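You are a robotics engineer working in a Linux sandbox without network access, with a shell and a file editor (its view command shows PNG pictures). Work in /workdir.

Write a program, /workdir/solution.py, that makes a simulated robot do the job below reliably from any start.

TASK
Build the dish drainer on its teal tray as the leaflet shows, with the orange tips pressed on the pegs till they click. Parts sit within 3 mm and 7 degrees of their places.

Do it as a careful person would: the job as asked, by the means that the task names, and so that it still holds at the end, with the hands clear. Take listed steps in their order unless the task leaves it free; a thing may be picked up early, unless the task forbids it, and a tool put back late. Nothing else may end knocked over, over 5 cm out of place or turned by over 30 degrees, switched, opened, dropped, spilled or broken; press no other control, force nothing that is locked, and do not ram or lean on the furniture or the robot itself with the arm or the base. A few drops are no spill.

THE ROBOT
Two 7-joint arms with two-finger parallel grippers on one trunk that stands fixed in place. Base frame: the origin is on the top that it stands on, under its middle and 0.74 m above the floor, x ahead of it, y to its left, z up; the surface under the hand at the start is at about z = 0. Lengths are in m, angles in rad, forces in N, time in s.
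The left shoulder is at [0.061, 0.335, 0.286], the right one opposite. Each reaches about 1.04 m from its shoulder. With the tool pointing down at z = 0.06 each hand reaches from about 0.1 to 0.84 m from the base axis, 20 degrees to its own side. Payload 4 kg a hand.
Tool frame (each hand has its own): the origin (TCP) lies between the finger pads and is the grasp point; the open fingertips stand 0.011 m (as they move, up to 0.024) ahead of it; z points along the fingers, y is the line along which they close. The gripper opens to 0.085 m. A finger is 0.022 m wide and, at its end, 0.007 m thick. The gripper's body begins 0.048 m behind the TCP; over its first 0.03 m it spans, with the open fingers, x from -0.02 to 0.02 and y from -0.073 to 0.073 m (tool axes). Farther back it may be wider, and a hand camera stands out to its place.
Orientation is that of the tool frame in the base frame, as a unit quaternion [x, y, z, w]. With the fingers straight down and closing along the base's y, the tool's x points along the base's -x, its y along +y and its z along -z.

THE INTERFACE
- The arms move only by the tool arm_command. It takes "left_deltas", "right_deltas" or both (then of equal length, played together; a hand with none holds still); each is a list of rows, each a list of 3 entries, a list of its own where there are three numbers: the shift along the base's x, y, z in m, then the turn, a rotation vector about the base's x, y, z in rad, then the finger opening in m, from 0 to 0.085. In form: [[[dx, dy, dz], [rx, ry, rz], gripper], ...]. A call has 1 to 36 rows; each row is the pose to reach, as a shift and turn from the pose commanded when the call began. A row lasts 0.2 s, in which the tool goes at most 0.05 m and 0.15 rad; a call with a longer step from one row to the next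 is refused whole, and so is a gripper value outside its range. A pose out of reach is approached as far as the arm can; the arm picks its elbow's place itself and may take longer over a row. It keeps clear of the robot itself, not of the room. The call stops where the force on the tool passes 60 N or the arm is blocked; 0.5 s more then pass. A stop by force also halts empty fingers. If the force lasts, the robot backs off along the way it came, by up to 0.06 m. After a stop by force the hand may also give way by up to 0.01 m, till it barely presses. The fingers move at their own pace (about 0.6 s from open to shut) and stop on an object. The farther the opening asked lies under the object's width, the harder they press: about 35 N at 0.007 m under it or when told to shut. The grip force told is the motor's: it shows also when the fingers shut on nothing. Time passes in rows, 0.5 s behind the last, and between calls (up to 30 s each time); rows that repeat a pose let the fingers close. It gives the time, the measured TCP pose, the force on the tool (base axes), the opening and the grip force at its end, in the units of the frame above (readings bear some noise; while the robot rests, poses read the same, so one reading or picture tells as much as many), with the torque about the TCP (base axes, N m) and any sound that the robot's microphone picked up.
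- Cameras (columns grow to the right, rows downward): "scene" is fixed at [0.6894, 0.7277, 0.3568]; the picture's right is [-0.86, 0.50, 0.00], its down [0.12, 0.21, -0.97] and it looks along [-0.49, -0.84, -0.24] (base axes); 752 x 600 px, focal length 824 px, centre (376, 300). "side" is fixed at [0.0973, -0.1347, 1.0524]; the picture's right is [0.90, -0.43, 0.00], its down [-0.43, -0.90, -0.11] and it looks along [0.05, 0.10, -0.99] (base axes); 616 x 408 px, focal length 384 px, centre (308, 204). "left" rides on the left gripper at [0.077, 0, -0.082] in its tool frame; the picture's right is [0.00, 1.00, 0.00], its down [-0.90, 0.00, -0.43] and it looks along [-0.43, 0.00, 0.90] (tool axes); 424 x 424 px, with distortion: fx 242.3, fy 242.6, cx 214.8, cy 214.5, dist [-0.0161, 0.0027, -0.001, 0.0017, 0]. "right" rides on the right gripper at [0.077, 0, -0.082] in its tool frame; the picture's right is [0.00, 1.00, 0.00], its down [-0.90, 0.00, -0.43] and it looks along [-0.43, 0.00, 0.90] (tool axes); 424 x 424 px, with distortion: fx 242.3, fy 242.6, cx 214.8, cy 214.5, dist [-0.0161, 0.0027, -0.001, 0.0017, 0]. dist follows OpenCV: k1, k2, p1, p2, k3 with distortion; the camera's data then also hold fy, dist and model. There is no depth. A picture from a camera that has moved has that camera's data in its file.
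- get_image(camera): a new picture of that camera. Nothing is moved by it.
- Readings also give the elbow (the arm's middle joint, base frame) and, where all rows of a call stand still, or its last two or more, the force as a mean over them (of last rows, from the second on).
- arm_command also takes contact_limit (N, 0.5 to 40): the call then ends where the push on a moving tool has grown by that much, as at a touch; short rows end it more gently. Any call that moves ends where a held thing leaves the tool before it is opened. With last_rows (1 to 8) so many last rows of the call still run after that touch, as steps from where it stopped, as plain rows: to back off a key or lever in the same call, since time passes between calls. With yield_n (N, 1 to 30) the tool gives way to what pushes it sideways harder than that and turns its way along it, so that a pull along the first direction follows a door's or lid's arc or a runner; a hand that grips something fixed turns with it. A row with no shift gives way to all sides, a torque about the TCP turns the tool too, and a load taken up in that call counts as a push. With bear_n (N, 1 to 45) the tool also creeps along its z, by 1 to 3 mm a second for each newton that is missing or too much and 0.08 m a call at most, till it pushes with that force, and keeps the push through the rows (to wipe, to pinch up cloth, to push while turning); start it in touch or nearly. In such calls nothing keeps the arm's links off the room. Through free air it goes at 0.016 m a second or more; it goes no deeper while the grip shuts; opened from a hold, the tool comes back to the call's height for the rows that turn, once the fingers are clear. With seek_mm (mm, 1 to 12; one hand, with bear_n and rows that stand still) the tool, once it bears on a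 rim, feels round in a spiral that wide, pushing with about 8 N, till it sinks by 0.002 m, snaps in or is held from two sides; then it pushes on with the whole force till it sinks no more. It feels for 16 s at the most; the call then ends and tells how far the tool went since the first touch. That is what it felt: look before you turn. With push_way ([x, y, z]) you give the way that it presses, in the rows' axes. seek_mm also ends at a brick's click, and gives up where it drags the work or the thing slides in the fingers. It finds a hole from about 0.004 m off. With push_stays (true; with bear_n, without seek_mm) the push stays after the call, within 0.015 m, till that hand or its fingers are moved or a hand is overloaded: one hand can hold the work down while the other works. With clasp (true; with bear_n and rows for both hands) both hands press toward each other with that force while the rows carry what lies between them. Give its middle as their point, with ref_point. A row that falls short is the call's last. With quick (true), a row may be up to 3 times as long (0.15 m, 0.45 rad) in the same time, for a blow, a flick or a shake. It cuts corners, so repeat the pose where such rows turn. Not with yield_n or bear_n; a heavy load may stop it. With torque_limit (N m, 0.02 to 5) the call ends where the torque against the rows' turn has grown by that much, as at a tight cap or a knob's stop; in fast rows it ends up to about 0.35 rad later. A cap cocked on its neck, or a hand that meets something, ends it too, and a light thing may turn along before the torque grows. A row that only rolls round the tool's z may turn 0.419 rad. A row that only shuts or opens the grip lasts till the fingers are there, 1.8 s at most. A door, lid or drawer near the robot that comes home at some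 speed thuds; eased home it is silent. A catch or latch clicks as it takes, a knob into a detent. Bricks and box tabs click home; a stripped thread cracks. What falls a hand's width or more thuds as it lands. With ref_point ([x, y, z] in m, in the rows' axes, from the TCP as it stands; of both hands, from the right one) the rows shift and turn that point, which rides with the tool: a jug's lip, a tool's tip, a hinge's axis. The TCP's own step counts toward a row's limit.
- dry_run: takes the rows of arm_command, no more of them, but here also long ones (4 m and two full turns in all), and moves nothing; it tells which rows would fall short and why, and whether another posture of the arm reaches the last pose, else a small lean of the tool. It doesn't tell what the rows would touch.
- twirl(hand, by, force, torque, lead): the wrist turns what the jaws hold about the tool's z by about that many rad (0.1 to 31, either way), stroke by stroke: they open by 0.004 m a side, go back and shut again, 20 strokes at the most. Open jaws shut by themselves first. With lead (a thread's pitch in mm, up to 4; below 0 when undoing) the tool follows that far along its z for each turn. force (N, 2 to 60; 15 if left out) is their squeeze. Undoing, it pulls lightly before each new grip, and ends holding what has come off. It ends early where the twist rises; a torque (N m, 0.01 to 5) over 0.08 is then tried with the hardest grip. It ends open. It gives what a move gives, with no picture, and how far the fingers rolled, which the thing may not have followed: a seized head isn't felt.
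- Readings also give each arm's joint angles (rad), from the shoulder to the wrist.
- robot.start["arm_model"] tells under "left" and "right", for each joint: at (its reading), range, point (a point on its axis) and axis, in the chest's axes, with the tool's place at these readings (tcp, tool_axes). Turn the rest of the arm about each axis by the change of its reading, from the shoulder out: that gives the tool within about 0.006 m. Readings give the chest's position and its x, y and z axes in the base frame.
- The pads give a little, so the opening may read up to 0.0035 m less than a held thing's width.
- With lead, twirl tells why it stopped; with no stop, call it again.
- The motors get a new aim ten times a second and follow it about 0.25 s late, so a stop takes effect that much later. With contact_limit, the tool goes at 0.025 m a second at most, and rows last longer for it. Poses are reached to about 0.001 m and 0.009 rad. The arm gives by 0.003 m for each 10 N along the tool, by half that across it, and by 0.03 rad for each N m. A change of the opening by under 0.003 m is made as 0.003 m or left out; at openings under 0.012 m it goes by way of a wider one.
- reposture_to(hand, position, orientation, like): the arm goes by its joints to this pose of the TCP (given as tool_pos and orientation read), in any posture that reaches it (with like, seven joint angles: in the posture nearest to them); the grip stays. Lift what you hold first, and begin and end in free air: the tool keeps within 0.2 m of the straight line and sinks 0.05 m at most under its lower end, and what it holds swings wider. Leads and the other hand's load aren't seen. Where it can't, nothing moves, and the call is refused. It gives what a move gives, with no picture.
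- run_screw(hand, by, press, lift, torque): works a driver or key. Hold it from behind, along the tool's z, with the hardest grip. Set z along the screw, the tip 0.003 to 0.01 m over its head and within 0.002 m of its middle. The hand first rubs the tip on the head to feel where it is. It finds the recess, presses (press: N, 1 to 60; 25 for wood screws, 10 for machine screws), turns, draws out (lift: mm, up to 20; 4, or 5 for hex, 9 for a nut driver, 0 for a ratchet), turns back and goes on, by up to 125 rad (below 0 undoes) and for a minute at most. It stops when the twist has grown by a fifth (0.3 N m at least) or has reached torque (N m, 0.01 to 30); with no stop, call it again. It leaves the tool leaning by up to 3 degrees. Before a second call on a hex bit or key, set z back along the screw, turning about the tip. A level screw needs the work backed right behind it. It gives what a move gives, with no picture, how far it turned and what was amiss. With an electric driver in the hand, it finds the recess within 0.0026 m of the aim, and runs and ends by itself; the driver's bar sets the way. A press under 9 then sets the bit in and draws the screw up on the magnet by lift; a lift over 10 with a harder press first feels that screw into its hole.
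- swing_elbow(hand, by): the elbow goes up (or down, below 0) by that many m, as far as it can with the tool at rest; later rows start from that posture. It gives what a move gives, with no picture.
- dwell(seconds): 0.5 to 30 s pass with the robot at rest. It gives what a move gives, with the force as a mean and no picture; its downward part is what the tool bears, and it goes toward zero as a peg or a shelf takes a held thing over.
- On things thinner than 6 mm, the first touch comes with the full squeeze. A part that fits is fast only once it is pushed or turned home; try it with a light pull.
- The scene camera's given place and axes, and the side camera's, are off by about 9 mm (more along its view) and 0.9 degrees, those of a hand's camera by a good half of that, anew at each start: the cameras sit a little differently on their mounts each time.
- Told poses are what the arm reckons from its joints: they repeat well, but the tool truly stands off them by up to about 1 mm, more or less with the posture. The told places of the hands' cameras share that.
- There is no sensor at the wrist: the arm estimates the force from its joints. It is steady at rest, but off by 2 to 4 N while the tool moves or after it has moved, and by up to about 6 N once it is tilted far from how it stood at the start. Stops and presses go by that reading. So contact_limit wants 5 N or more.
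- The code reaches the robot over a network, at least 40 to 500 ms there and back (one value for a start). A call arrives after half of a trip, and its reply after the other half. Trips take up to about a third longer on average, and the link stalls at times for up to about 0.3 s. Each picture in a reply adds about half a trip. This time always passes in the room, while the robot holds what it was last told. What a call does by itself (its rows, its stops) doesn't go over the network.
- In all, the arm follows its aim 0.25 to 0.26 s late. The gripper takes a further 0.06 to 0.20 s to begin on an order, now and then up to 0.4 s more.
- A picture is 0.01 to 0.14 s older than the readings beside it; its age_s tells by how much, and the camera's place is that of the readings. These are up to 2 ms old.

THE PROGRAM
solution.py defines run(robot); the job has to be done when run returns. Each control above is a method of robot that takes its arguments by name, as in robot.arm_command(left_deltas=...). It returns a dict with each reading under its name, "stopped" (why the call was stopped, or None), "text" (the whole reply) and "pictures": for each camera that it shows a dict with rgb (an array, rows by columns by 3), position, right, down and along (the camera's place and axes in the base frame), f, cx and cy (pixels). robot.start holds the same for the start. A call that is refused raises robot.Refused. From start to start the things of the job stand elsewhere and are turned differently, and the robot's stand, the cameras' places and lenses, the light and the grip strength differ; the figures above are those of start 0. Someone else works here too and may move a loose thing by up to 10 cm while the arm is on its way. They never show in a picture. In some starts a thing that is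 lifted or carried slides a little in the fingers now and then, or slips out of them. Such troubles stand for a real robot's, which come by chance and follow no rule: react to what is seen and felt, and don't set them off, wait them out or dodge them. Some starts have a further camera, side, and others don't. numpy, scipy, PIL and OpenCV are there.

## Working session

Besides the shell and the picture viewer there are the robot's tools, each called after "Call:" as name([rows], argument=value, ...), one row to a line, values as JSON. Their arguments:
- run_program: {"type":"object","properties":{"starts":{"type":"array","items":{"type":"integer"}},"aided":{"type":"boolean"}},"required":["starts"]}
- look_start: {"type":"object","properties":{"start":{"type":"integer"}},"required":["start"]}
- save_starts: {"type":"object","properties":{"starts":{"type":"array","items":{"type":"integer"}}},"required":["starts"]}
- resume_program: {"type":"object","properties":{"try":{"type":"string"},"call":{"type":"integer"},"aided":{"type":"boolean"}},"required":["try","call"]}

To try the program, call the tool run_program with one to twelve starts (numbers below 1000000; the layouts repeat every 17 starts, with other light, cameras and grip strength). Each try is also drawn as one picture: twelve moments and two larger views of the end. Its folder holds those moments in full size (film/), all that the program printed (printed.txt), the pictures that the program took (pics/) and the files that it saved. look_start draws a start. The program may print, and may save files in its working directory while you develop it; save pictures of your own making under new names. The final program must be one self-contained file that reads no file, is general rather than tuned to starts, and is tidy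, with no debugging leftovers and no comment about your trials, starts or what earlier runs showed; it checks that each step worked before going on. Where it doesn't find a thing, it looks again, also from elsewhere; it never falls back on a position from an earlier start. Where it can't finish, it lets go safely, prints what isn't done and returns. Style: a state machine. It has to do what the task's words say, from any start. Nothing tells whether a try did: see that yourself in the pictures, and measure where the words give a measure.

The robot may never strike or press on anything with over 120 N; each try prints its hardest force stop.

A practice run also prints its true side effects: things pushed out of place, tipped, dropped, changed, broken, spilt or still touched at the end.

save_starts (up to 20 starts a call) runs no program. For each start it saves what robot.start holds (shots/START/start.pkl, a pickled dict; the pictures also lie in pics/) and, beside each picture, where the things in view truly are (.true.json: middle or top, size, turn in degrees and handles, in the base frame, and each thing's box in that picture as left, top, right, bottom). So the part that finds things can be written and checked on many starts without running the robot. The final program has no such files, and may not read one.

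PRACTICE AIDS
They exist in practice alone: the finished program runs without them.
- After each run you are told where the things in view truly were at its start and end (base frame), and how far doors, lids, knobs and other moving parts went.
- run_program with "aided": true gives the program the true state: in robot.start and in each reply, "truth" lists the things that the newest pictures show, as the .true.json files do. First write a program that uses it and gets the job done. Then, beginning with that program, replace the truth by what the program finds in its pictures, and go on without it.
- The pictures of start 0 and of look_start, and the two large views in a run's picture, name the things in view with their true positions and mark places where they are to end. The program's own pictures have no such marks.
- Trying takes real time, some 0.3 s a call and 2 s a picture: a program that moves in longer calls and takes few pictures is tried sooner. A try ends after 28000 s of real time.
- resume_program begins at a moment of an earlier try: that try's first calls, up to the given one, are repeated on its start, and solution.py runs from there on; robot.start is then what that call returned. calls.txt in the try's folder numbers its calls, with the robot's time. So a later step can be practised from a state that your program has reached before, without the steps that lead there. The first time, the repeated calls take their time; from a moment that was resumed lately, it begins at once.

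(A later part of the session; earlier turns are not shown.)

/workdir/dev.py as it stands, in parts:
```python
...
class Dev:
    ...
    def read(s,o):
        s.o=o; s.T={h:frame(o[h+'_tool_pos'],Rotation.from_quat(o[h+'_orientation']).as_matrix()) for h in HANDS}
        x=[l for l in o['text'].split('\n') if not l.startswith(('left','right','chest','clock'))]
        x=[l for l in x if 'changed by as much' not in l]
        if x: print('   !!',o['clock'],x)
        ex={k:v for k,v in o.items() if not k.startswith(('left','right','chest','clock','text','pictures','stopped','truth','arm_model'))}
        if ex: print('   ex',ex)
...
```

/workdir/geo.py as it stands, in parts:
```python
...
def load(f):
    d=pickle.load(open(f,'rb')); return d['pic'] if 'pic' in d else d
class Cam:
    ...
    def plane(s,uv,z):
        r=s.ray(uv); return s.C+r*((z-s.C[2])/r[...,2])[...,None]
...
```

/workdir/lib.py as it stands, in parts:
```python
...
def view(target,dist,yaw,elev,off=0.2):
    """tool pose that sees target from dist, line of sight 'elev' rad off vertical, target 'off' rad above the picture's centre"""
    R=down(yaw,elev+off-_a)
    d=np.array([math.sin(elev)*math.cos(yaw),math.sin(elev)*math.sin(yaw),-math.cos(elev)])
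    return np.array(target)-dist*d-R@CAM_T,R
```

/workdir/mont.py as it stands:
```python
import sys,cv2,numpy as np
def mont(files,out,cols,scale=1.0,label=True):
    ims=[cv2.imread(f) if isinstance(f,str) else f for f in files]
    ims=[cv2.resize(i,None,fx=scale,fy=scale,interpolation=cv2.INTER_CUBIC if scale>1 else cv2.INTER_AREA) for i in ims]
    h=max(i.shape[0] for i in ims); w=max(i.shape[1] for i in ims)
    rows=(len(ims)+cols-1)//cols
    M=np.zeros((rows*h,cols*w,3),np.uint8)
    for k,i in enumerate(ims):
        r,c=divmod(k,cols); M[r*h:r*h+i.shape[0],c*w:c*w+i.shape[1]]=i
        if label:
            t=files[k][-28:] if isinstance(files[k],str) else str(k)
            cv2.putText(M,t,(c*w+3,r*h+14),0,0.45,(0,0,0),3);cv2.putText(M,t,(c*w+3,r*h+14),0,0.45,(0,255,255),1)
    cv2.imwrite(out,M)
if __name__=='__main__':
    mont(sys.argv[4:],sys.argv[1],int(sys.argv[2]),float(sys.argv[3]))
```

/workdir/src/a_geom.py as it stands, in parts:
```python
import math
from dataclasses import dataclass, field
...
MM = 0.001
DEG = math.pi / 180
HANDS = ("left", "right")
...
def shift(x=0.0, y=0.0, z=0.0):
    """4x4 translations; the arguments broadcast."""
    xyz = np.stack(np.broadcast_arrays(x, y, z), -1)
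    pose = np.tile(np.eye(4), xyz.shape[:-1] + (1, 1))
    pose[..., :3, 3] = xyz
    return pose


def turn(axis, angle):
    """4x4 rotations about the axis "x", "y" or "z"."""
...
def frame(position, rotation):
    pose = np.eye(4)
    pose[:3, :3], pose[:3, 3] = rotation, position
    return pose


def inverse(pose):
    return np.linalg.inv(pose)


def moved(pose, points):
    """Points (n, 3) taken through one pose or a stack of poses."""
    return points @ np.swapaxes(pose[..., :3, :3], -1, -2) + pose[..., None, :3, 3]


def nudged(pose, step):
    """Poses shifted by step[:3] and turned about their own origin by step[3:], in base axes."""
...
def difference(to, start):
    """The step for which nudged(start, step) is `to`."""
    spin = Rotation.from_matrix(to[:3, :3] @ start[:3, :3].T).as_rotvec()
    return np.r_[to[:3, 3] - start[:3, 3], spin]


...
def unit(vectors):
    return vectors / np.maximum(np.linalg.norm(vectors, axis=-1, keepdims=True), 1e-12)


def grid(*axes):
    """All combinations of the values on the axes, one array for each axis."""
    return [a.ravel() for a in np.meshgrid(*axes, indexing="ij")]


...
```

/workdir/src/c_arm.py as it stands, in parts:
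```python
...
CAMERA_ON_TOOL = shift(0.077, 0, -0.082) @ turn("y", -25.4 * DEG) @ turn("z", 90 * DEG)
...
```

View /workdir/v/m1.png

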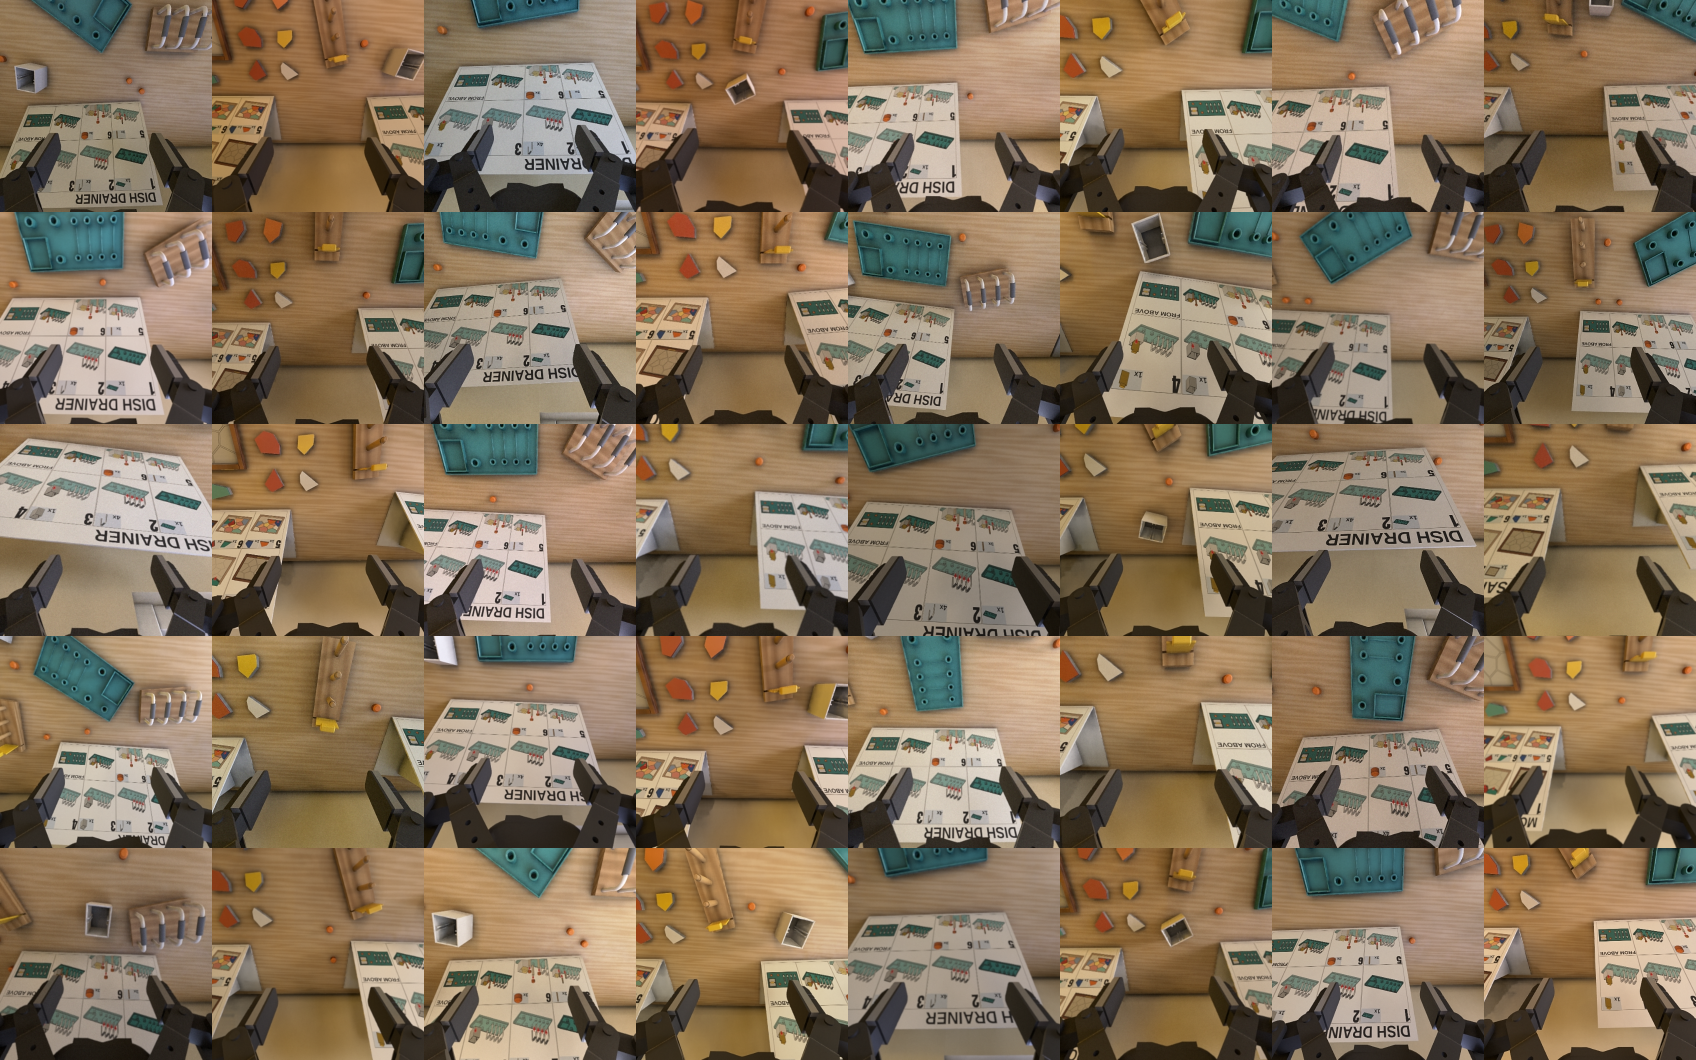

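View /workdir/v/m2.png

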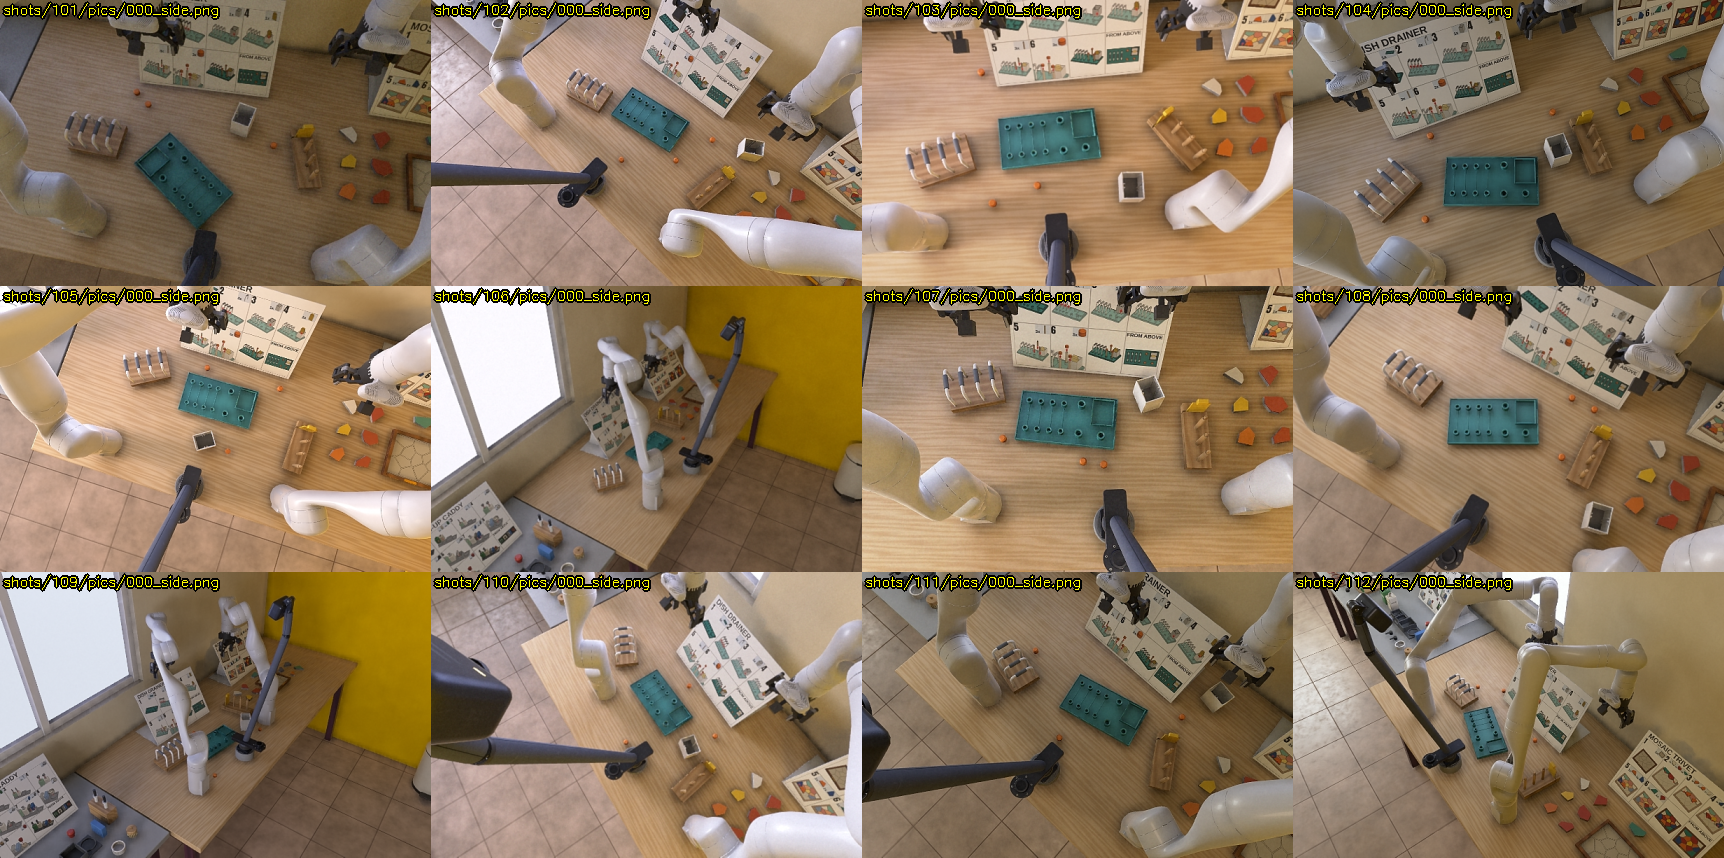

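```bash
cd /workdir; cat > src/b_kit.py <<'EOF'


# ---------------------------------------------------------------- shapes

TEAL, PALE, GREY, ORANGE, YELLOW, WOOD, DARK = range(7)


class Solids:
    """Boxes and cylinders (round about their z), each with a pose and half sizes."""

    def __init__(self, poses=(), halves=(), rounds=()):
        self.poses = np.reshape(poses, (-1, 4, 4))
        self.halves = np.reshape(halves, (-1, 3))
        self.rounds = np.array(rounds, bool)

    def __add__(self, other):
        return Solids(np.r_[self.poses, other.poses], np.r_[self.halves, other.halves],
                      np.r_[self.rounds, other.rounds])

    def at(self, pose):
        return Solids(pose @ self.poses, self.halves, self.rounds)

    def grown(self, by):
        return Solids(self.poses, self.halves + by, self.rounds)

    def near(self, point, within):
        keep = self.distances(point[None])[:, 0] < within
        return Solids(self.poses[keep], self.halves[keep], self.rounds[keep])

    def local(self, points):
        return (points - self.poses[:, None, :3, 3]) @ self.poses[:, :3, :3]

    def distances(self, points):
        """Signed distance from each solid (rows) to each point (columns)."""
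        local = np.abs(self.local(points))
        local[self.rounds, :, 0] = np.hypot(local[self.rounds, :, 0], local[self.rounds, :, 1])
        beyond = local - self.halves[:, None]
        beyond[self.rounds, :, 1] = -1
        return np.linalg.norm(np.maximum(beyond, 0), axis=-1) + np.minimum(beyond.max(-1), 0)

    def distance(self, points):
        return self.distances(points).min(0, initial=1.0)

    def hide(self, eye, points):
        """Which of the points lie behind or inside a solid, seen from the eye."""
        start = self.local(eye[None])
        way = self.local(points) - start + 1e-12
        middle, spread = -start / way, self.halves[:, None] / np.abs(way)
        flat = (way[..., :2] ** 2).sum(-1)
        closest = -(way[..., :2] * start[..., :2]).sum(-1) / flat
        chord = closest ** 2 + (self.halves[:, :1] ** 2 - (start[..., :2] ** 2).sum(-1)) / flat
        middle[self.rounds, :, :2] = closest[self.rounds, :, None]
        spread[self.rounds, :, :2] = np.sqrt(np.maximum(chord[self.rounds, :, None], 0))
        enter, leave = (middle - spread).max(-1), (middle + spread).min(-1)
        return (np.maximum(enter, 0) < np.minimum(leave, 1)).any(0)

    def skin(self, spacing):
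        """Points along the long edges and round the rims, for clearance tests."""
        points = []
        for pose, half, is_round in zip(self.poses, self.halves, self.rounds):
            heights = np.linspace(-1, 1, 2 + int(2 * half[2] / max(spacing, half[:2].min())))
            angle, z = grid(np.arange(8) * math.pi / 4, heights)
            across = np.c_[np.cos(angle), np.sin(angle)]
            points.append(moved(pose, np.c_[across if is_round else np.round(across), z] * half))
        return np.concatenate(points)


class Shape:
    """A rigid thing: solids that hide and collide, and edge samples that show in a picture.

    It is described in mm. An edge sample holds a point, the edge's direction, the way into the
    material, a radius (for the outline of a tube round that point), the colour on its inner side
    and whether it also shows where it is not part of the outline.
    """

    def __init__(self, name, colour, spacing=3.0):
        self.name, self.colour, self.spacing = name, colour, spacing
        self.solids, self.edges = Solids(), np.zeros((0, 12))

    def solid(self, pose, half, is_round=False):
        scaled = frame(pose[:3, 3] * MM, pose[:3, :3])
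        self.solids += Solids(scaled, np.multiply(half, MM), [is_round])

    def samples(self, points, along, inward=(0, 0, 0), radius=0.0, colour=None, inner=False):
        rows = np.zeros((len(points), 12))
        rows[:, :3], rows[:, 3:6], rows[:, 6:9] = points * MM, unit(along), unit(np.array(inward, float))
        rows[:, 9:] = radius * MM, self.colour if colour is None else colour, inner
        self.edges = np.r_[self.edges, rows]

    def line(self, start, end, inward=(0, 0, 0), **look):
        way = np.subtract(end, start)
        count = max(1, round(np.linalg.norm(way) / self.spacing))
        self.samples(start + np.outer((np.arange(count) + 0.5) / count, way), way, inward, **look)

    def ring(self, pose, radius, rise, hollow=False, **look):
        """A circle round the pose's z; its material lies above it (rise 1) or below it (rise -1)."""
        angle = np.linspace(0, 2 * math.pi, 24, endpoint=False)
        out = np.c_[np.cos(angle), np.sin(angle), 0 * angle]
        axes = pose[:3, :3].T
        self.samples(moved(pose, out * radius), np.cross([0, 0, 1], out) @ axes,
                     ((out if hollow else -out) + [0, 0, rise]) @ axes, **look)

    def rod(self, start, end, radius, ends=(), colour=None, outline=True):
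        """A cylinder; `ends` holds -1 where its first rim shows and 1 where its last one does."""
        way = np.subtract(end, start)
        half = np.linalg.norm(way) / 2
        pose = frame(np.add(start, end) / 2, Rotation.align_vectors([way], [[0, 0, 1]])[0].as_matrix())
        self.solid(pose, (radius, radius, half), True)
        if outline:
            self.line(start, end, radius=radius, colour=colour)
            self.line(end, start, radius=radius, colour=colour)
        for side in ends:
            self.ring(pose @ shift(z=side * half), radius, -side, colour=colour)

    def block(self, low, high):
        self.solid(shift(*np.add(low, high) / 2), np.subtract(high, low) / 2)

    def outline(self, low, high, rounding=0.0, top=False):
        """The twelve edges of a box; with `top` the upper four also count inside the outline."""
        middle, half = np.add(low, high) / 2, np.subtract(high, low) / 2 - rounding
        for axis in range(3):
            for corner in zip(*grid([-1, 1], [-1, 1])):
                out, way = np.insert(corner, axis, 0), np.eye(3)[axis]
                start, end = middle + half * (out - way), middle + half * (out + way)
                if np.cross(way, out) @ out == 0 and rounding:
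                    self.line(start, end, -out, radius=rounding)
                else:
                    self.line(start, end, -out, inner=top and out[2] > 0)

    def carrying(self, riders, with_edges):
        """This shape joined with others, given as (shape, pose) pairs."""
        whole = Shape(self.name, self.colour)
        whole.solids, whole.edges = self.solids, self.edges
        for shape, pose in riders:
            whole.solids += shape.solids.at(pose)
            if with_edges:
                rows = shape.edges.copy()
                rows[:, :9] = (rows[:, :9].reshape(-1, 3) @ pose[:3, :3].T).reshape(-1, 9)
                rows[:, :3] += pose[:3, 3]
                whole.edges = np.r_[whole.edges, rows]
        return whole


# ---------------------------------------------------------------- the kit (mm)

HOOP_SOCKETS = (-108.5, -76.5, -44.5, -12.5)
PEG_SOCKETS = ((36, 42), (96, -42), (36, -42))
RECESS = (96.5, 25.5)


def tray_shape():
    tray = Shape("tray", TEAL, 4.0)
    tray.block((-135, -72, 0), (135, 72, 18))
    tray.outline((-135, -72, 0), (135, 72, 18))
    x, y = RECESS
    tray.block((x - 30.5, y - 37.5, 17), (x + 30.5, y + 37.5, 26))
    sockets = [(x, y, 30, 8, 4.3) for x in HOOP_SOCKETS for y in (-40, 40)]
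    for x, y, top, outer, bore in sockets + [(x, y, 34, 10.5, 6.3) for x, y in PEG_SOCKETS]:
        tray.rod((x, y, 12), (x, y, top - 1.6), outer, outline=False)
        tray.ring(shift(x, y, top - 1.6), bore, 0, colour=DARK, inner=True)
    return tray


def hoop_shape():
    hoop = Shape("hoop", PALE)
    hoop.rod((0, -20, 84.5), (0, 20, 84.5), 6.5, ends=(-1, 1), colour=GREY)
    for side in (-1, 1):
        bend = [(0, side * (24 + 16 * math.cos(a)), 68.5 + 16 * math.sin(a)) for a in np.arange(5) * math.pi / 8]
        hoop.rod((0, side * 40, 0), bend[0], 4, ends=(-1,))
        for start, end in zip(bend, bend[1:] + [(0, side * 20, 84.5)]):
            hoop.rod(start, end, 4)
    return hoop


def cup_shape():
    cup = Shape("cup", PALE, 4.0)
    cup.outline((-27, -34, 0), (27, 34, 78), top=True)
    cup.block((-27, -34, 0), (27, 34, 4))
    for side in (-1, 1):
        cup.block((side * 25.5 - 1.5, -34, 0), (side * 25.5 + 1.5, 34, 78))
        cup.block((-27, side * 32.5 - 1.5, 0), (27, side * 32.5 + 1.5, 78))
        cup.line((side * 24, -31, 78), (side * 24, 31, 78), (side, 0, -1), inner=True)
        cup.line((-24, side * 31, 78), (24, side * 31, 78), (0, side, -1), inner=True)
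    return cup


def divider_shape():
    divider = Shape("divider", YELLOW)
    divider.block((-23.3, -1.7, 0), (23.3, 1.7, 76))
    divider.outline((-23.3, -1.7, 0), (23.3, 1.7, 76))
    divider.block((-13.2, -5.2, 76), (13.2, 5.2, 93.2))
    divider.outline((-14, -6, 76), (14, 6, 94), rounding=2.5)
    return divider


def peg_shape():
    peg = Shape("peg", WOOD)
    peg.rod((0, 0, 0), (0, 0, 94.5), 6, ends=(-1, 1))
    peg.rod((0, 0, 94.5), (0, 0, 104), 4, ends=(1,))
    return peg


def tip_shape():
    tip = Shape("tip", ORANGE, 2.0)
    tip.rod((0, 0, 0), (0, 0, 13.5), 9.5, ends=(-1, 1))
    tip.rod((0, 0, 13.5), (0, 0, 17), 6, ends=(1,), outline=False)
    return tip


def stand_shape(name, half_x, half_y, height):
    stand = Shape(name, WOOD, 5.0)
    stand.block((-half_x, -half_y, 0), (half_x, half_y, height))
    stand.outline((-half_x, -half_y, 0), (half_x, half_y, height), top=True)
    return stand


def leaflet_shape():
    """A page that leans back on a wedge, with its foot along x."""
    leaflet = Shape("leaflet", PALE, 10.0)
    page = shift(0, -96.5, 0) @ turn("x", math.atan2(265, 193))
    length = math.hypot(265, 193)
    leaflet.solid(page @ shift(0, length / 2, -10), (210, length / 2, 10))
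    leaflet.block((-210, -20, 0), (210, 96, 100))
    corners = moved(page, np.array([(-210, 0, 0), (210, 0, 0), (210, length, 0), (-210, length, 0)], float))
    for start, end in zip(corners, np.roll(corners, -1, 0)):
        leaflet.line(start, end, corners.mean(0) - (start + end) / 2, inner=True)
    return leaflet


TRAY, HOOP, CUP, DIVIDER, PEG, TIP, LEAFLET = (
    make() for make in (tray_shape, hoop_shape, cup_shape, divider_shape, peg_shape, tip_shape, leaflet_shape))
HOOP_STAND = stand_shape("hoop stand", 75, 52, 26)
PEG_STAND = stand_shape("peg stand", 32, 90, 28)
STOCK = {
    HOOP_STAND: [(HOOP, shift(x * MM, 0, 8 * MM)) for x in (-60, -20, 20, 60)],
    PEG_STAND: [(DIVIDER, shift(0, 66 * MM, 8 * MM))] + [(PEG, shift(0, y * MM, 8 * MM)) for y in (20, -24, -68)],
}
EOF
sed -i 's/if np.cross(way, out) @ out == 0 and rounding:/if rounding:/' src/b_kit.py
python3 - <<'EOF'
s=open('/workdir/src/b_kit.py').read()
s=s.replace("""                if rounding:
                    self.line(start, end, -out, radius=rounding)
                else:
                    self.line(start, end, -out, inner=top and out[2] > 0)
""","""                self.line(start, end, -out, radius=rounding, inner=top and out[2] > 0)
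""")
s=s.replace('''    def ring(self, pose, radius, rise, hollow=False, **look):''','''    def ring(self, pose, radius, rise, **look):''').replace("""np.cross([0, 0, 1], out) @ axes,
                     ((out if hollow else -out) + [0, 0, rise]) @ axes, **look)""","""np.cross([0, 0, 1], out) @ axes, ([0, 0, rise] - out) @ axes, **look)""")
s=s.replace("""    It is described in mm. An edge sample holds a point, the edge's direction, the way into the
    material, a radius (for the outline of a tube round that point), the colour on its inner side
    and whether it also shows where it is not part of the outline.""","""    It is described in mm. An edge sample holds a point, the edge's direction, the way into the
    material (none for the side of a tube), the radius that the edge is rounded with, the colour on
    its inner side and whether it also shows where it is not part of the outline.""")
open('/workdir/src/b_kit.py','w').write(s)
EOF
cat >> src/c_arm.py <<'EOF'


def fingertip(width):
    """How far the fingertips stand ahead of the tool's origin at an opening."""
    return math.sqrt(0.057 ** 2 - (width / 2 - 0.0054) ** 2) - 0.0323


@functools.lru_cache(maxsize=None)
def hand_solids(opening_mm):
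    """Fingers, palm, camera and wrist in the tool's frame."""
    hand = Shape("hand", DARK)
    face, end = opening_mm / 2, fingertip(opening_mm * MM) / MM
    curl = 0.8 * (1 - opening_mm / 85)
    inner, outer = (face + 7.7, end - 44.5), (face + 25.7, end - 51)
    knuckle = (30.6 + 31.7 * math.cos(curl - 0.12), -83.5 + 31.7 * math.sin(curl - 0.12))
    links = [((face + 3.7, end - 3.7), (face + 3.7, end - 38), 11, 3.7),
             ((face + 9, end - 23), (face + 10, end - 45), 11, 4),
             (inner, outer, 13.5, 6.5), ((13.2, -77.5), inner, 19.5, 6.5),
             (knuckle, outer, 13.5, 6), ((30.6, -83.5), knuckle, 13.5, 7)]
    for side in (-1, 1):
        for (y0, z0), (y1, z1), wide, thick in links:
            pose = shift(0, side * (y0 + y1) / 2, (z0 + z1) / 2) @ turn("x", math.atan2(side * (y0 - y1), z1 - z0))
            hand.solid(pose, (wide, thick, math.hypot(y1 - y0, z1 - z0) / 2 + thick))
    hand.block((-30, -38, -90), (30, 38, -64))
    hand.rod((0, 0, -90), (0, 0, -355), 46)
    hand.block((-75, -25, -130), (-30, 25, -80))
    hand.block((40, -45, -185), (75, 45, -145))
    return hand.solids


CAMERA_SOLIDS = Solids(CAMERA_ON_TOOL @ shift(z=-0.012), (0.017, 0.017, 0.017), [False])
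EOF
sed -i 's/^import math$/import functools\nimport math/' src/a_geom.py
cat > src/d_vision.py <<'EOF'


# ---------------------------------------------------------------- pictures

POLARITY = {TEAL: unit(np.array([-1.0, 0.7, 0.3])), DARK: unit(np.array([-1.0, -1.0, -1.0]))}
PIXEL_ERROR = 1.0


def ramp(value, zero, one):
    return np.clip((value - zero) / (one - zero), 0, 1)


def pick(image, pixels):
    """The image's values at subpixel places."""
    flat = pixels.reshape(-1, pixels.shape[-2], 2).astype(np.float32)
    values = cv2.remap(image, flat, None, cv2.INTER_LINEAR, borderMode=cv2.BORDER_REPLICATE)
    return values.reshape(pixels.shape[:-1] + image.shape[2:])


def colour_maps(image):
    """For each pixel, how well it suits each colour of the kit, judged against the table's wood."""
    logs = np.log(image + 6)
    tone = np.dstack([logs[..., 0] - logs[..., 1], logs[..., 2] - logs[..., 1], logs.mean(-1)])
    wooden = (tone[..., 0] > 0.05) & (tone[..., 1] < -0.12) & (tone[..., 1] > -0.9) & (tone[..., 2] > 3.8)
    table = np.median(tone[wooden], 0) if wooden.sum() > 500 else np.array([0.25, -0.35, 4.8])
    red, blue, light = np.moveaxis(tone - table, -1, 0)
    maps = {
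        TEAL: ramp(red, -0.4, -0.65),
        PALE: ramp(red, -0.6, -0.45) * ramp(red, 0.2, 0.08) * ramp(blue, -0.7, -0.4) * ramp(light, -1.2, -0.7),
        GREY: ramp(red, -0.6, -0.45) * ramp(red, 0.05, -0.08) * ramp(blue, -0.1, 0.08) * ramp(light, 0.3, 0),
        ORANGE: ramp(red, 0.15, 0.35),
        YELLOW: ramp(blue, -0.3, -0.6) * ramp(red, 0.4, 0.25),
        WOOD: ramp(np.abs(red), 0.35, 0.2) * ramp(np.abs(blue), 0.55, 0.35) * ramp(light, -1.8, -1.3),
        DARK: ramp(light, -0.3, -0.8),
    }
    return np.array([maps[colour] for colour in sorted(maps)], np.float32), math.exp(table[2])


@dataclass
class Mount:
    """How a hand's camera differs from what the robot tells: shift, turn and focal length."""
    error: np.ndarray = field(default_factory=lambda: np.zeros(7))


class View:
    """One undistorted picture with its camera and the hand that shows in it."""

    def __init__(self, picture, mount, width):
        axes = Rotation.from_matrix(np.c_[picture["right"], picture["down"], picture["along"]]).as_matrix()
        self.told, self.mount = frame(picture["position"], axes), mount
        self.focal = np.array([picture["f"], picture.get("fy", picture["f"])])
        self.centre = np.array([picture["cx"], picture["cy"]]) - 0.5
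        self.tool = self.told @ inverse(CAMERA_ON_TOOL)
        self.hand = hand_solids(round(max(width, 0) / MM)).at(self.tool)
        rgb = np.asarray(picture["rgb"], np.float32)
        self.size = np.array(rgb.shape[1::-1])
        lens = frame([0, 0, 0], np.r_[np.c_[np.diag(self.focal), self.centre], [[0, 0, 1]]])[:3, :3]
        places = cv2.initUndistortRectifyMap(lens, np.array(picture.get("dist", np.zeros(5)), float), None, lens,
                                             rgb.shape[1::-1], cv2.CV_32FC1)
        rgb = np.maximum(cv2.remap(rgb, *places, cv2.INTER_CUBIC, borderMode=cv2.BORDER_REPLICATE), 0)
        soft = cv2.GaussianBlur(rgb, (0, 0), 0.8)
        self.colours, brightness = colour_maps(soft)
        self.sharp, self.soft = cv2.GaussianBlur(rgb, (0, 0), 0.5) / brightness, soft / brightness

    def camera(self, error=None):
        error = self.mount.error if error is None else error
        return self.told @ nudged(np.eye(4), error[:6])

    def project(self, pose, points, error=None):
        """Pixels of points of a thing at a pose, or at each of a stack of poses."""
        error = self.mount.error if error is None else error
        seen = moved(inverse(self.camera(error)) @ pose, points)
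        return seen[..., :2] / np.maximum(seen[..., 2:], 0.01) * self.focal * (1 + error[6]) + self.centre

    def inside(self, pixels, border=4):
        return ((pixels > border) & (pixels < self.size - 1 - border)).all(-1)

    def on_level(self, pixels, height):
        """Where the rays of these pixels meet a level plane."""
        camera = self.camera()
        flat = (pixels - self.centre) / (self.focal * (1 + self.mount.error[6]))
        rays = np.c_[flat, np.ones(len(flat))] @ camera[:3, :3].T
        return camera[:3, 3] + rays * (height - camera[2, 3]) / np.minimum(rays[:, 2:], -1e-3)

    def suits(self, colours, pixels):
        """How well the picture suits the colour of each sample (last axis) at these pixels."""
        stacked = np.clip(pixels, 0, self.size - 1) + np.c_[0 * colours, colours * self.size[1]]
        return pick(self.colours.reshape(-1, self.size[0]), stacked)


# ---------------------------------------------------------------- finding shapes in pictures

@dataclass
class Trace:
    """The edge samples of a shape that show in a view, with their outward normals in the picture."""
    view: View
    points: np.ndarray
    normals: np.ndarray
    colours: np.ndarray
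    weights: np.ndarray


def trace(view, shape, pose, others, thinning=1):
    rows = shape.edges[::thinning]
    eye = (inverse(pose) @ view.camera())[:3, 3]
    sight = unit(rows[:, :3] - eye)
    across = np.cross(rows[:, 3:6], sight)
    foreshortening = np.linalg.norm(across, axis=1)
    across, inward = unit(across), rows[:, 6:9]
    lean = (across * inward).sum(1)
    out = np.where(lean[:, None] > 0, -across, across)
    points = rows[:, :3] + rows[:, 9:10] * out
    in_outline = np.abs(lean) >= 0.7 * np.linalg.norm(inward, axis=1)
    pixels = view.project(pose, points)
    keep = (in_outline | (rows[:, 11] > 0)) & (foreshortening > 0.08) & view.inside(pixels)
    keep[keep] = ~shape.solids.grown(-0.4 * MM).hide(eye, points[keep])
    keep[keep] = ~(view.hand.grown(0.7 * MM) + others).hide(view.camera()[:3, 3], moved(pose, points[keep]))
    points, pixels = points[keep], pixels[keep]
    along = view.project(pose, points + MM * rows[keep, 3:6]) - pixels
    normals = unit(along[:, ::-1] * [1, -1])
    normals *= np.sign((normals * (view.project(pose, points + MM * out[keep]) - pixels)).sum(1))[:, None]
    weights = np.minimum(np.linalg.norm(along, axis=1), 1) * np.where(in_outline[keep] | (rows[keep, 10] == DARK), 1, 0.6)
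    return Trace(view, points, normals, rows[keep, 10].astype(int), weights)


def strength(step, colours):
    """The size of a colour step from outside to inside, with its sign where that is known."""
    size = np.sqrt((step ** 2).sum(-1))
    for colour, way in POLARITY.items():
        size = np.where(colours == colour, np.maximum(step @ way, 0), size)
    return size


def support(traces, poses, slack):
    """For each pose, the share of the edges that have their contrast within `slack` pixels."""
    total, weight = np.zeros(len(poses)), 10.0
    for t in traces:
        if len(t.points):
            pixels = t.view.project(poses, t.points)
            inner, outer = pixels - slack * t.normals, pixels + slack * t.normals
            step = strength(pick(t.view.soft, inner) - pick(t.view.soft, outer), t.colours) ** 2
            suits = t.view.suits(t.colours, inner) * t.view.inside(pixels, 0)
            total += (step / (step + 0.22 ** 2) * (0.15 + 0.85 * suits)) @ t.weights
            weight += t.weights.sum()
    return total / weight


def measure(t, pose, reach):
    """Where each edge truly lies along its normal, and how clear it is (0 to 1)."""
    pixels = t.view.project(pose, t.points)
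    offsets = np.arange(-reach - 1, reach + 1.01, 0.5)
    places = pixels + offsets[:, None, None] * t.normals
    sideways = t.normals[:, ::-1] * [1, -1] * np.where(t.colours == DARK, 0.3, 0.9)[:, None]
    profile = sum(pick(t.view.sharp, places + k * sideways) for k in (-1, 0, 1)) / 3
    step = strength(profile[:-2] - profile[2:], t.colours)
    before, peak, after = step[:-2], step[1:-1], step[2:]
    suits = 0.15 + 0.85 * t.view.suits(t.colours, places[2:-2] - 1.5 * t.normals)
    merit = peak * suits * ((peak >= before) & (peak >= after))
    best = np.argmax(merit * np.exp(-(offsets[2:-2, None] / reach) ** 2), 0), np.arange(len(pixels))
    bend = np.maximum(2 * peak[best] - before[best] - after[best], 1e-6)
    offset = offsets[2:-2][best[0]] + np.clip(0.25 * (after[best] - before[best]) / bend, -0.25, 0.25)
    clear = peak[best] ** 2 / (peak[best] ** 2 + 0.07 ** 2) * suits[best] * (merit[best] > 0)
    return pixels + offset[:, None] * t.normals, clear


def solve(misses, start, spread, weights, tolerance):
    """Robust least squares for parameters whose prior is 0 +- spread."""
    values = start.copy()
    for _ in range(4):
        miss = misses(values)
        slope = np.stack([misses(values + 0.01 * spread * way) - miss for way in np.eye(len(values))], 1) / 0.01
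        trust = weights / (1 + (miss / tolerance) ** 2) / PIXEL_ERROR ** 2
        information = slope.T @ (trust[:, None] * slope) + np.eye(len(values))
        values = values - spread * np.linalg.solve(information, slope.T @ (trust * miss) + values / spread)
    return values


@dataclass
class Fit:
    pose: np.ndarray
    quality: float  # the share of the edges in view that lie where they should
    shown: float  # how much edge is in view


def spread_of(shift_mm, turn_deg):
    return np.r_[np.multiply(shift_mm, MM * np.ones(3)), np.multiply(turn_deg, DEG * np.ones(3))]


def fit(shape, pose, views, others, spread, pivot=None, rough=True):
    """The pose near `pose` that suits the views; `spread` is its doubt about the `pivot` frame."""
    pivot = pose if pivot is None else pivot
    from_pivot = inverse(pivot) @ pose

    def posed(step):
        return pivot @ nudged(np.eye(4), step) @ from_pivot

    step = np.zeros(6)
    if rough:
        draws = np.random.default_rng(0).normal(size=(3, 500, 6))
        for draw, scale, slack in zip(draws, (1.2, 0.5, 0.2), (3.0, 2.2, 1.6)):
            steps = step + np.r_[np.zeros((1, 6)), draw] * scale * spread
            traces = [trace(view, shape, posed(step), others, 2) for view in views]
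            merit = support(traces, posed(steps), slack) - 0.004 * ((steps / spread) ** 2).sum(1)
            step = steps[np.argsort(-merit)[:3]].mean(0) if scale > 1 and False else steps[np.argmax(merit)]
    for reach in (4, 3, 2, 2):
        traces = [t for t in (trace(view, shape, posed(step), others) for view in views) if len(t.points)]
        if not traces:
            return Fit(pose, 0.0, 0.0)
        found = [measure(t, posed(step), reach) for t in traces]
        clear = np.concatenate([c * t.weights for t, (_, c) in zip(traces, found)])

        def misses(values):
            at = posed(values)
            return np.concatenate([((t.view.project(at, t.points) - places) * t.normals).sum(1)
                                   for t, (places, _) in zip(traces, found)])

        step = solve(misses, step, spread, clear, reach / 3)
    shown = sum(t.weights.sum() for t in traces)
    return Fit(posed(step), clear @ np.exp(-(misses(step) / 1.2) ** 2) / (shown + 5), shown)


def calibrate(shape, pose, views):
    """Sets the views' common mount from a shape that lies flat on the table; gives the shape's pose."""
    mount, nothing = views[0].mount, Solids()
    poses = [fit(shape, pose, [view], nothing, spread_of((9, 9, 7), (1, 1, 2.5))).pose for view in views]
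    spread = np.r_[spread_of(5, 0.6), 0.008, 0.03, 0.03, 0.2]
    values = np.r_[mount.error, np.zeros(3)]

    def posed(values):
        return pose @ shift(*values[7:9]) @ turn("z", values[9])

    for tolerance in (10, 2, 0.7, 0.7):
        traces = [trace(view, shape, own, nothing) for view, own in zip(views, poses)]
        found = [measure(t, own, 2) for t, own in zip(traces, poses)]

        def misses(values):
            return np.concatenate([((t.view.project(posed(values), t.points, values[:7]) - places) * t.normals).sum(1)
                                   for t, (places, _) in zip(traces, found)])

        clear = np.concatenate([c * t.weights for t, (_, c) in zip(traces, found)])
        values = solve(misses, values, spread, 0.2 * clear, tolerance)
        if tolerance <= 2:
            mount.error, poses = values[:7], [posed(values)] * len(views)
    return Fit(posed(values), clear @ np.exp(-(misses(values) / 1.2) ** 2) / sum(t.weights.sum() for t in traces), 1.0)
EOF
sed -i 's/            step = steps\[np.argsort(-merit)\[:3\]\].mean(0) if scale > 1 and False else steps\[np.argmax(merit)\]/            step = steps[np.argmax(merit)]/' src/d_vision.py
cat > build.sh <<'EOF'
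cd /workdir; cat src/*.py > core.py
EOF
cat > tv.py <<'EOF'
from core import *
import pickle,glob,time
from mont import mont
np.set_printoptions(suppress=True,precision=2,linewidth=200)
SH={'drainer tray':TRAY,'plate hoop':HOOP,'cup peg':PEG,'cutlery cup':CUP,'cup divider':DIVIDER,'peg tip':TIP,'dish drainer leaflet':LEAFLET,'hoop block':HOOP_STAND,'peg block':PEG_STAND}
def foot(t): return shift(t['centre'][0],t['centre'][1],t['foot_top_z'][0])@turn('z',t['yaw']*DEG)
def loadv(f,mounts):
    d=pickle.load(open(f,'rb')); p=d['pic']
    h=min(HANDS,key=lambda h:np.linalg.norm(d['T'][h][:3,3]-p['position']))
    v=View(p,mounts[h],d['o'][h+'_width']); v.h=h; v.truth=[(SH[t['name']],foot(t),t) for t in d['truth'] or [] if t['name'] in SH]; v.name=f
    return v
def others(v,me): return sum((s.solids.at(p).grown(MM) for s,p,t in v.truth if t is not me),Solids())
def draw(v,items,k=3,crop=None,reach=2):
    im=cv2.resize(np.clip(v.sharp*130,0,255).astype(np.uint8)[...,::-1],None,fx=k,fy=k,interpolation=cv2.INTER_CUBIC).copy()
    allp=[]
    for shape,pose,oth in items:
        t=trace(v,shape,pose,oth)
        if not len(t.points): continue
        px=v.project(pose,t.points); q,c=measure(t,pose,reach); allp.append(px)
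        for a,b,w in zip(px,q,c):
            A=tuple(np.round(((a+0.5)*k-0.5)*16).astype(int)); B=tuple(np.round(((b+0.5)*k-0.5)*16).astype(int))
            if w>0.3: cv2.line(im,A,B,(0,0,255),1,cv2.LINE_AA,4)
            cv2.circle(im,A,16,(0,255,0) if w>0.3 else (255,0,255),-1,cv2.LINE_AA,4)
    if crop and allp:
        c=(allp[0].min(0)+allp[0].max(0))/2*k; x,y=np.clip(c-crop/2,0,424*k-crop).astype(int); im=im[y:y+crop,x:x+crop]
    return im
def show(d): return np.r_[d[:3]/MM,d[3:6]/DEG,d[6:]*100]
EOF
bash build.sh; cat > t1.py <<'EOF'
from tv import *
M={h:Mount() for h in HANDS}
print(np.load('runs/005_start6/cal.npy'))
for h in HANDS:
    V=[loadv(f,M) for f in sorted(glob.glob(f'runs/005_start6/{h}_tray_*.pkl'))]
    P=V[0].truth[0][1]; t=time.time(); F=calibrate(TRAY,P,V); print(h,show(M[h].error),show(difference(F.pose,P)),F.quality,time.time()-t)
    for v in V: f=fit(TRAY,F.pose,[v],Solids(),spread_of((3,3,1),(.25,.25,2))); print('   ',show(difference(f.pose,F.pose)),round(f.quality,2),round(f.shown))
mont([draw(v,[(TRAY,F.pose,Solids())],crop=900) for v in V[:2]],'v/m1.png',2)
EOF
python3 t1.py
```

```text
[[-0.    0.    0.    0.02 -0.    0.01 -0.01]
 [-0.   -0.    0.   -0.   -0.    0.01  0.  ]]
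left [-1.6   2.33 -1.18  0.57 -0.06  0.14 -0.35] [ 1.16  0.52  0.    0.    0.   -0.23] 0.7244659949737563 0.5935525894165039
    [ 0.08  0.2  -0.06  0.15  0.07 -0.01] 0.77 437
    [-0.28 -0.09 -0.26 -0.03  0.07  0.03] 0.74 403
    [-0.16 -0.14  0.05  0.03  0.04 -0.06] 0.7 455
    [-0.06  0.02  0.01  0.1   0.01 -0.01] 0.75 453
    [ 0.03 -0.17 -0.26  0.14  0.12 -0.1 ] 0.72 394
    [ 0.13 -0.05 -0.09  0.28  0.    0.01] 0.71 403
    [ 0.09  0.11  0.    0.14 -0.    0.01] 0.76 460
right [-2.36 -1.6   1.05 -0.28 -0.    0.16 -0.02] [ 0.84  0.53  0.    0.    0.   -0.1 ] 0.7233450558340855 0.4644010066986084
    [-0.01  0.1  -0.19  0.26 -0.06 -0.04] 0.67 371
    [-0.13 -0.02 -0.26  0.06  0.06 -0.04] 0.72 398
    [ 0.07  0.19  0.06  0.04  0.01 -0.02] 0.73 458
    [-0.07 -0.06 -0.05  0.02  0.02 -0.04] 0.7 457
    [-0.   -0.1   0.24  0.01 -0.06  0.  ] 0.77 407
    [0.02 0.15 0.16 0.25 0.06 0.04] 0.77 439
```

View /workdir/v/m1.png

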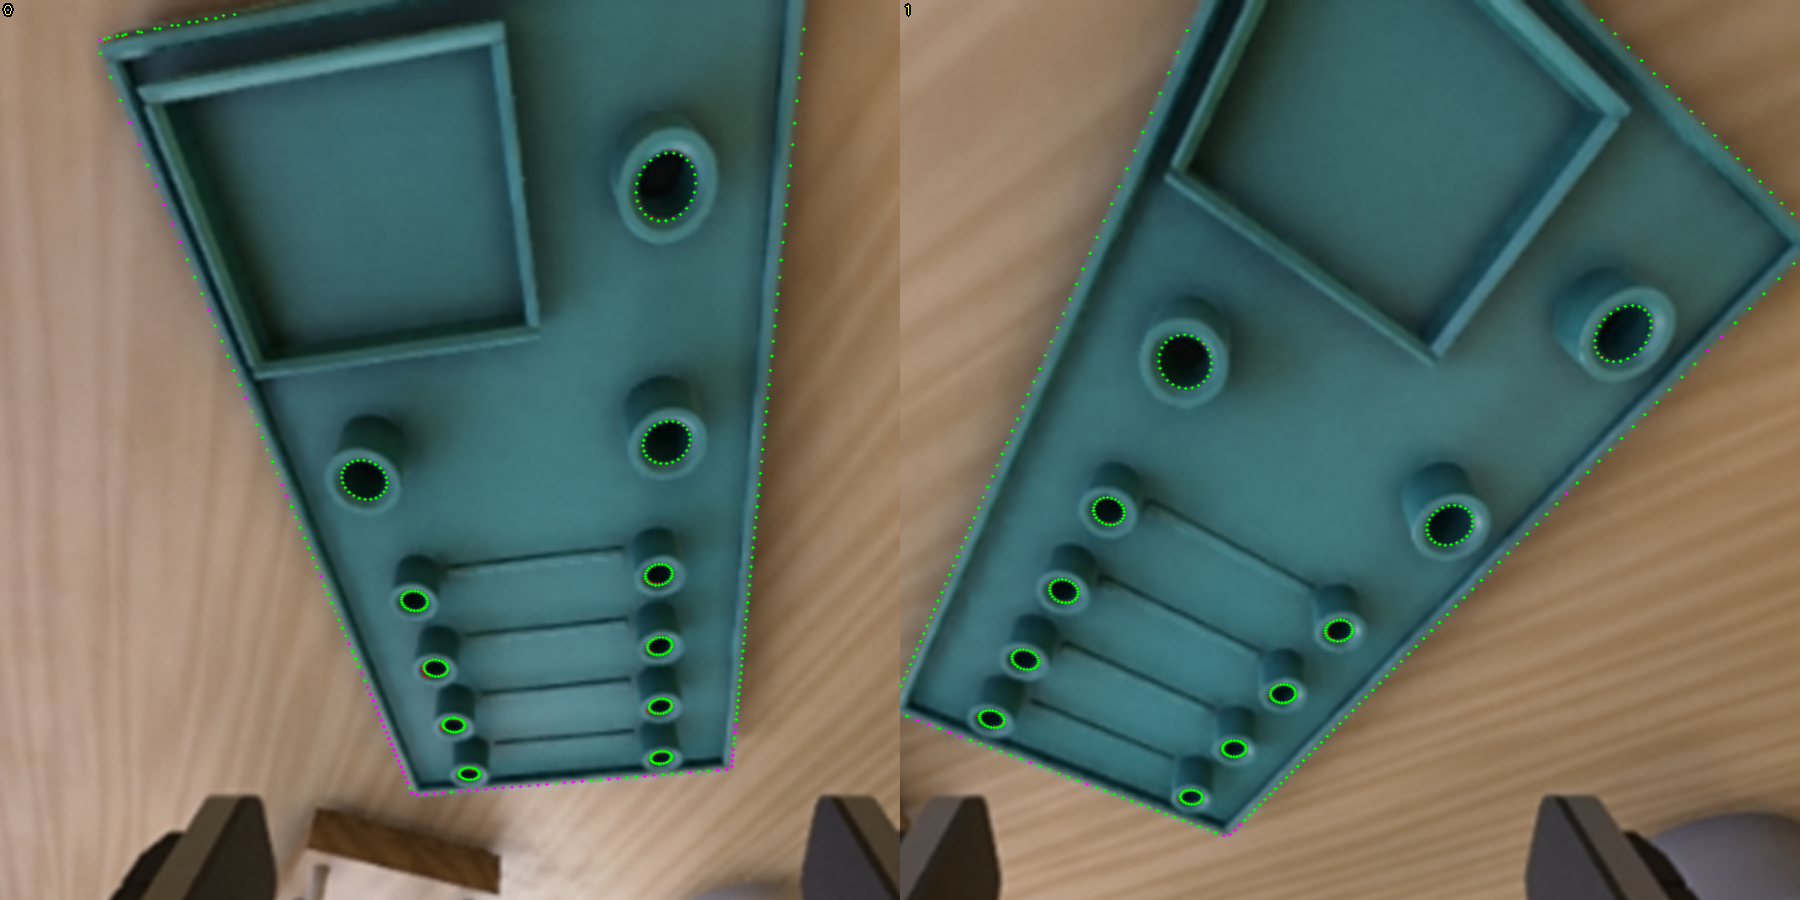

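```bash
cd /workdir; sed -i 's/TEAL: ramp(red, -0.4, -0.65)/TEAL: ramp(red, -0.25, -0.5)/' src/d_vision.py; bash build.sh; cat > t2.py <<'EOF'
from tv import *
import sys
def runcal(run):
    M={h:Mount() for h in HANDS}
    V={f.split('/')[-1][:-4]:loadv(f,M) for f in sorted(glob.glob(f'runs/{run}/[01]*.pkl'))}
    # joint calibration with per-view true tray poses
    for h in HANDS:
        vs=[(v,[x for x in v.truth if x[0] is TRAY]) for v in V.values() if v.h==h]; vs=[(v,x[0]) for v,x in vs if x]
        fs=[fit(TRAY,x[1],[v],others(v,x[2]),spread_of((7,7,6),(1,1,2))) for v,x in vs]
        L=[(v,x,f) for (v,x),f in zip(vs,fs) if f.quality>0.5 and f.shown>150]
        T=[trace(v,TRAY,f.pose,others(v,x[2])) for v,x,f in L]; Q=[measure(t,f.pose,2) for t,(v,x,f) in zip(T,L)]
        def miss(val): return np.concatenate([((t.view.project(x[1],t.points,val)-q)*t.normals).sum(1) for t,(q,c),(v,x,f) in zip(T,Q,L)])
        w=np.concatenate([c*t.weights for t,(q,c) in zip(T,Q)]); val=np.zeros(7)
        for tol in (10,2): val=solve(miss,val,np.r_[spread_of(5,.6),.008],w*0.05,tol)
        M[h].error=val; print(run,h,len(L),show(val))
    return V
if __name__=='__main__':
    V=runcal(sys.argv[1]); ims=[]
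    for n in sys.argv[2:]:
        v=V[n]; k=int(n[:2]); shape=[HOOP]*4+[CUP,DIVIDER]+[PEG]*3+[TIP]*3; shape=shape[k]
        s,p,t=min([x for x in v.truth if x[0] is shape],key=lambda x:np.linalg.norm(x[1][:2,3]-v.tool[:2,3])+0.1*abs(x[2]['centre'][2]-v.tool[2,3]))
        o=others(v,t); piv=frame(v.tool[:3,3]+0.012*v.tool[:3,2],v.tool[:3,:3])
        t0=time.time(); f=fit(s,p,[v],o,spread_of((2,1,2),(3,3,1)),piv); items=[(s,f.pose,o)]
        print(n,s.name,show(difference(f.pose,p)),round(f.quality,2),round(f.shown),'tilt',t['tilt'],round(time.time()-t0,2),end=' | ')
        for s2,p2,t2 in v.truth:
            if s2 is TRAY:
                o2=others(v,t2); f2=fit(s2,p2,[v],o2,spread_of((3,3,1),(.25,.25,2))); items.append((s2,f2.pose,o2)); print(show(difference(f2.pose,p2)),round(f2.quality,2),round(f2.shown),end='')
        print(); ims.append(draw(v,items,k=3,crop=600))
    mont(ims,'v/m1.png',3)
EOF
python3 t2.py 007_start0 01c 04c 05c 08c 09cc 08a
```

```text
007_start0 left 11 [-7.83 -3.79 -9.03  0.45  0.58 -0.89 -0.25]
007_start0 right 20 [ 1.18  3.98  3.97  0.63  0.14 -0.7   0.17]
01c hoop [ 0.73 -2.4   0.11 -3.23 -0.72  0.49] 0.69 89 tilt 3 0.04 | [ 0.06 -1.16  0.35 -0.13  0.02 -0.22] 0.83 390
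04c cup [-0.15 -1.71 -0.44  0.32  0.17  0.42] 0.74 134 tilt 0 0.04 | [-2.3  -1.35 -0.02  0.14  0.32 -0.31] 0.53 121
05c divider [ 0.39 -3.31 -0.43 -1.05  0.12  1.32] 0.74 72 tilt 0 0.03 | [-1.03 -1.63 -1.25 -0.06 -0.01  0.74] 0.66 202
08c peg [-1.83 -2.   -1.28 -0.79  1.92 -0.  ] 0.62 58 tilt 0 0.02 | [-0.13 -0.75  0.22  0.35  0.21  0.49] 0.71 195
09cc tip [-0.59 -0.47  0.2  -0.72 -0.8   0.03] 0.51 30 tilt 1 0.02 | [ 0.51 -0.36 -0.25  0.21  0.14  0.34] 0.7 144
08a peg [11.29 -6.14  0.17 -1.73 -3.93 -0.1 ] 0.48 54 tilt 0 0.02 | [-0.19  3.9   0.39 -0.06 -0.   -0.17] 0.34 25
```

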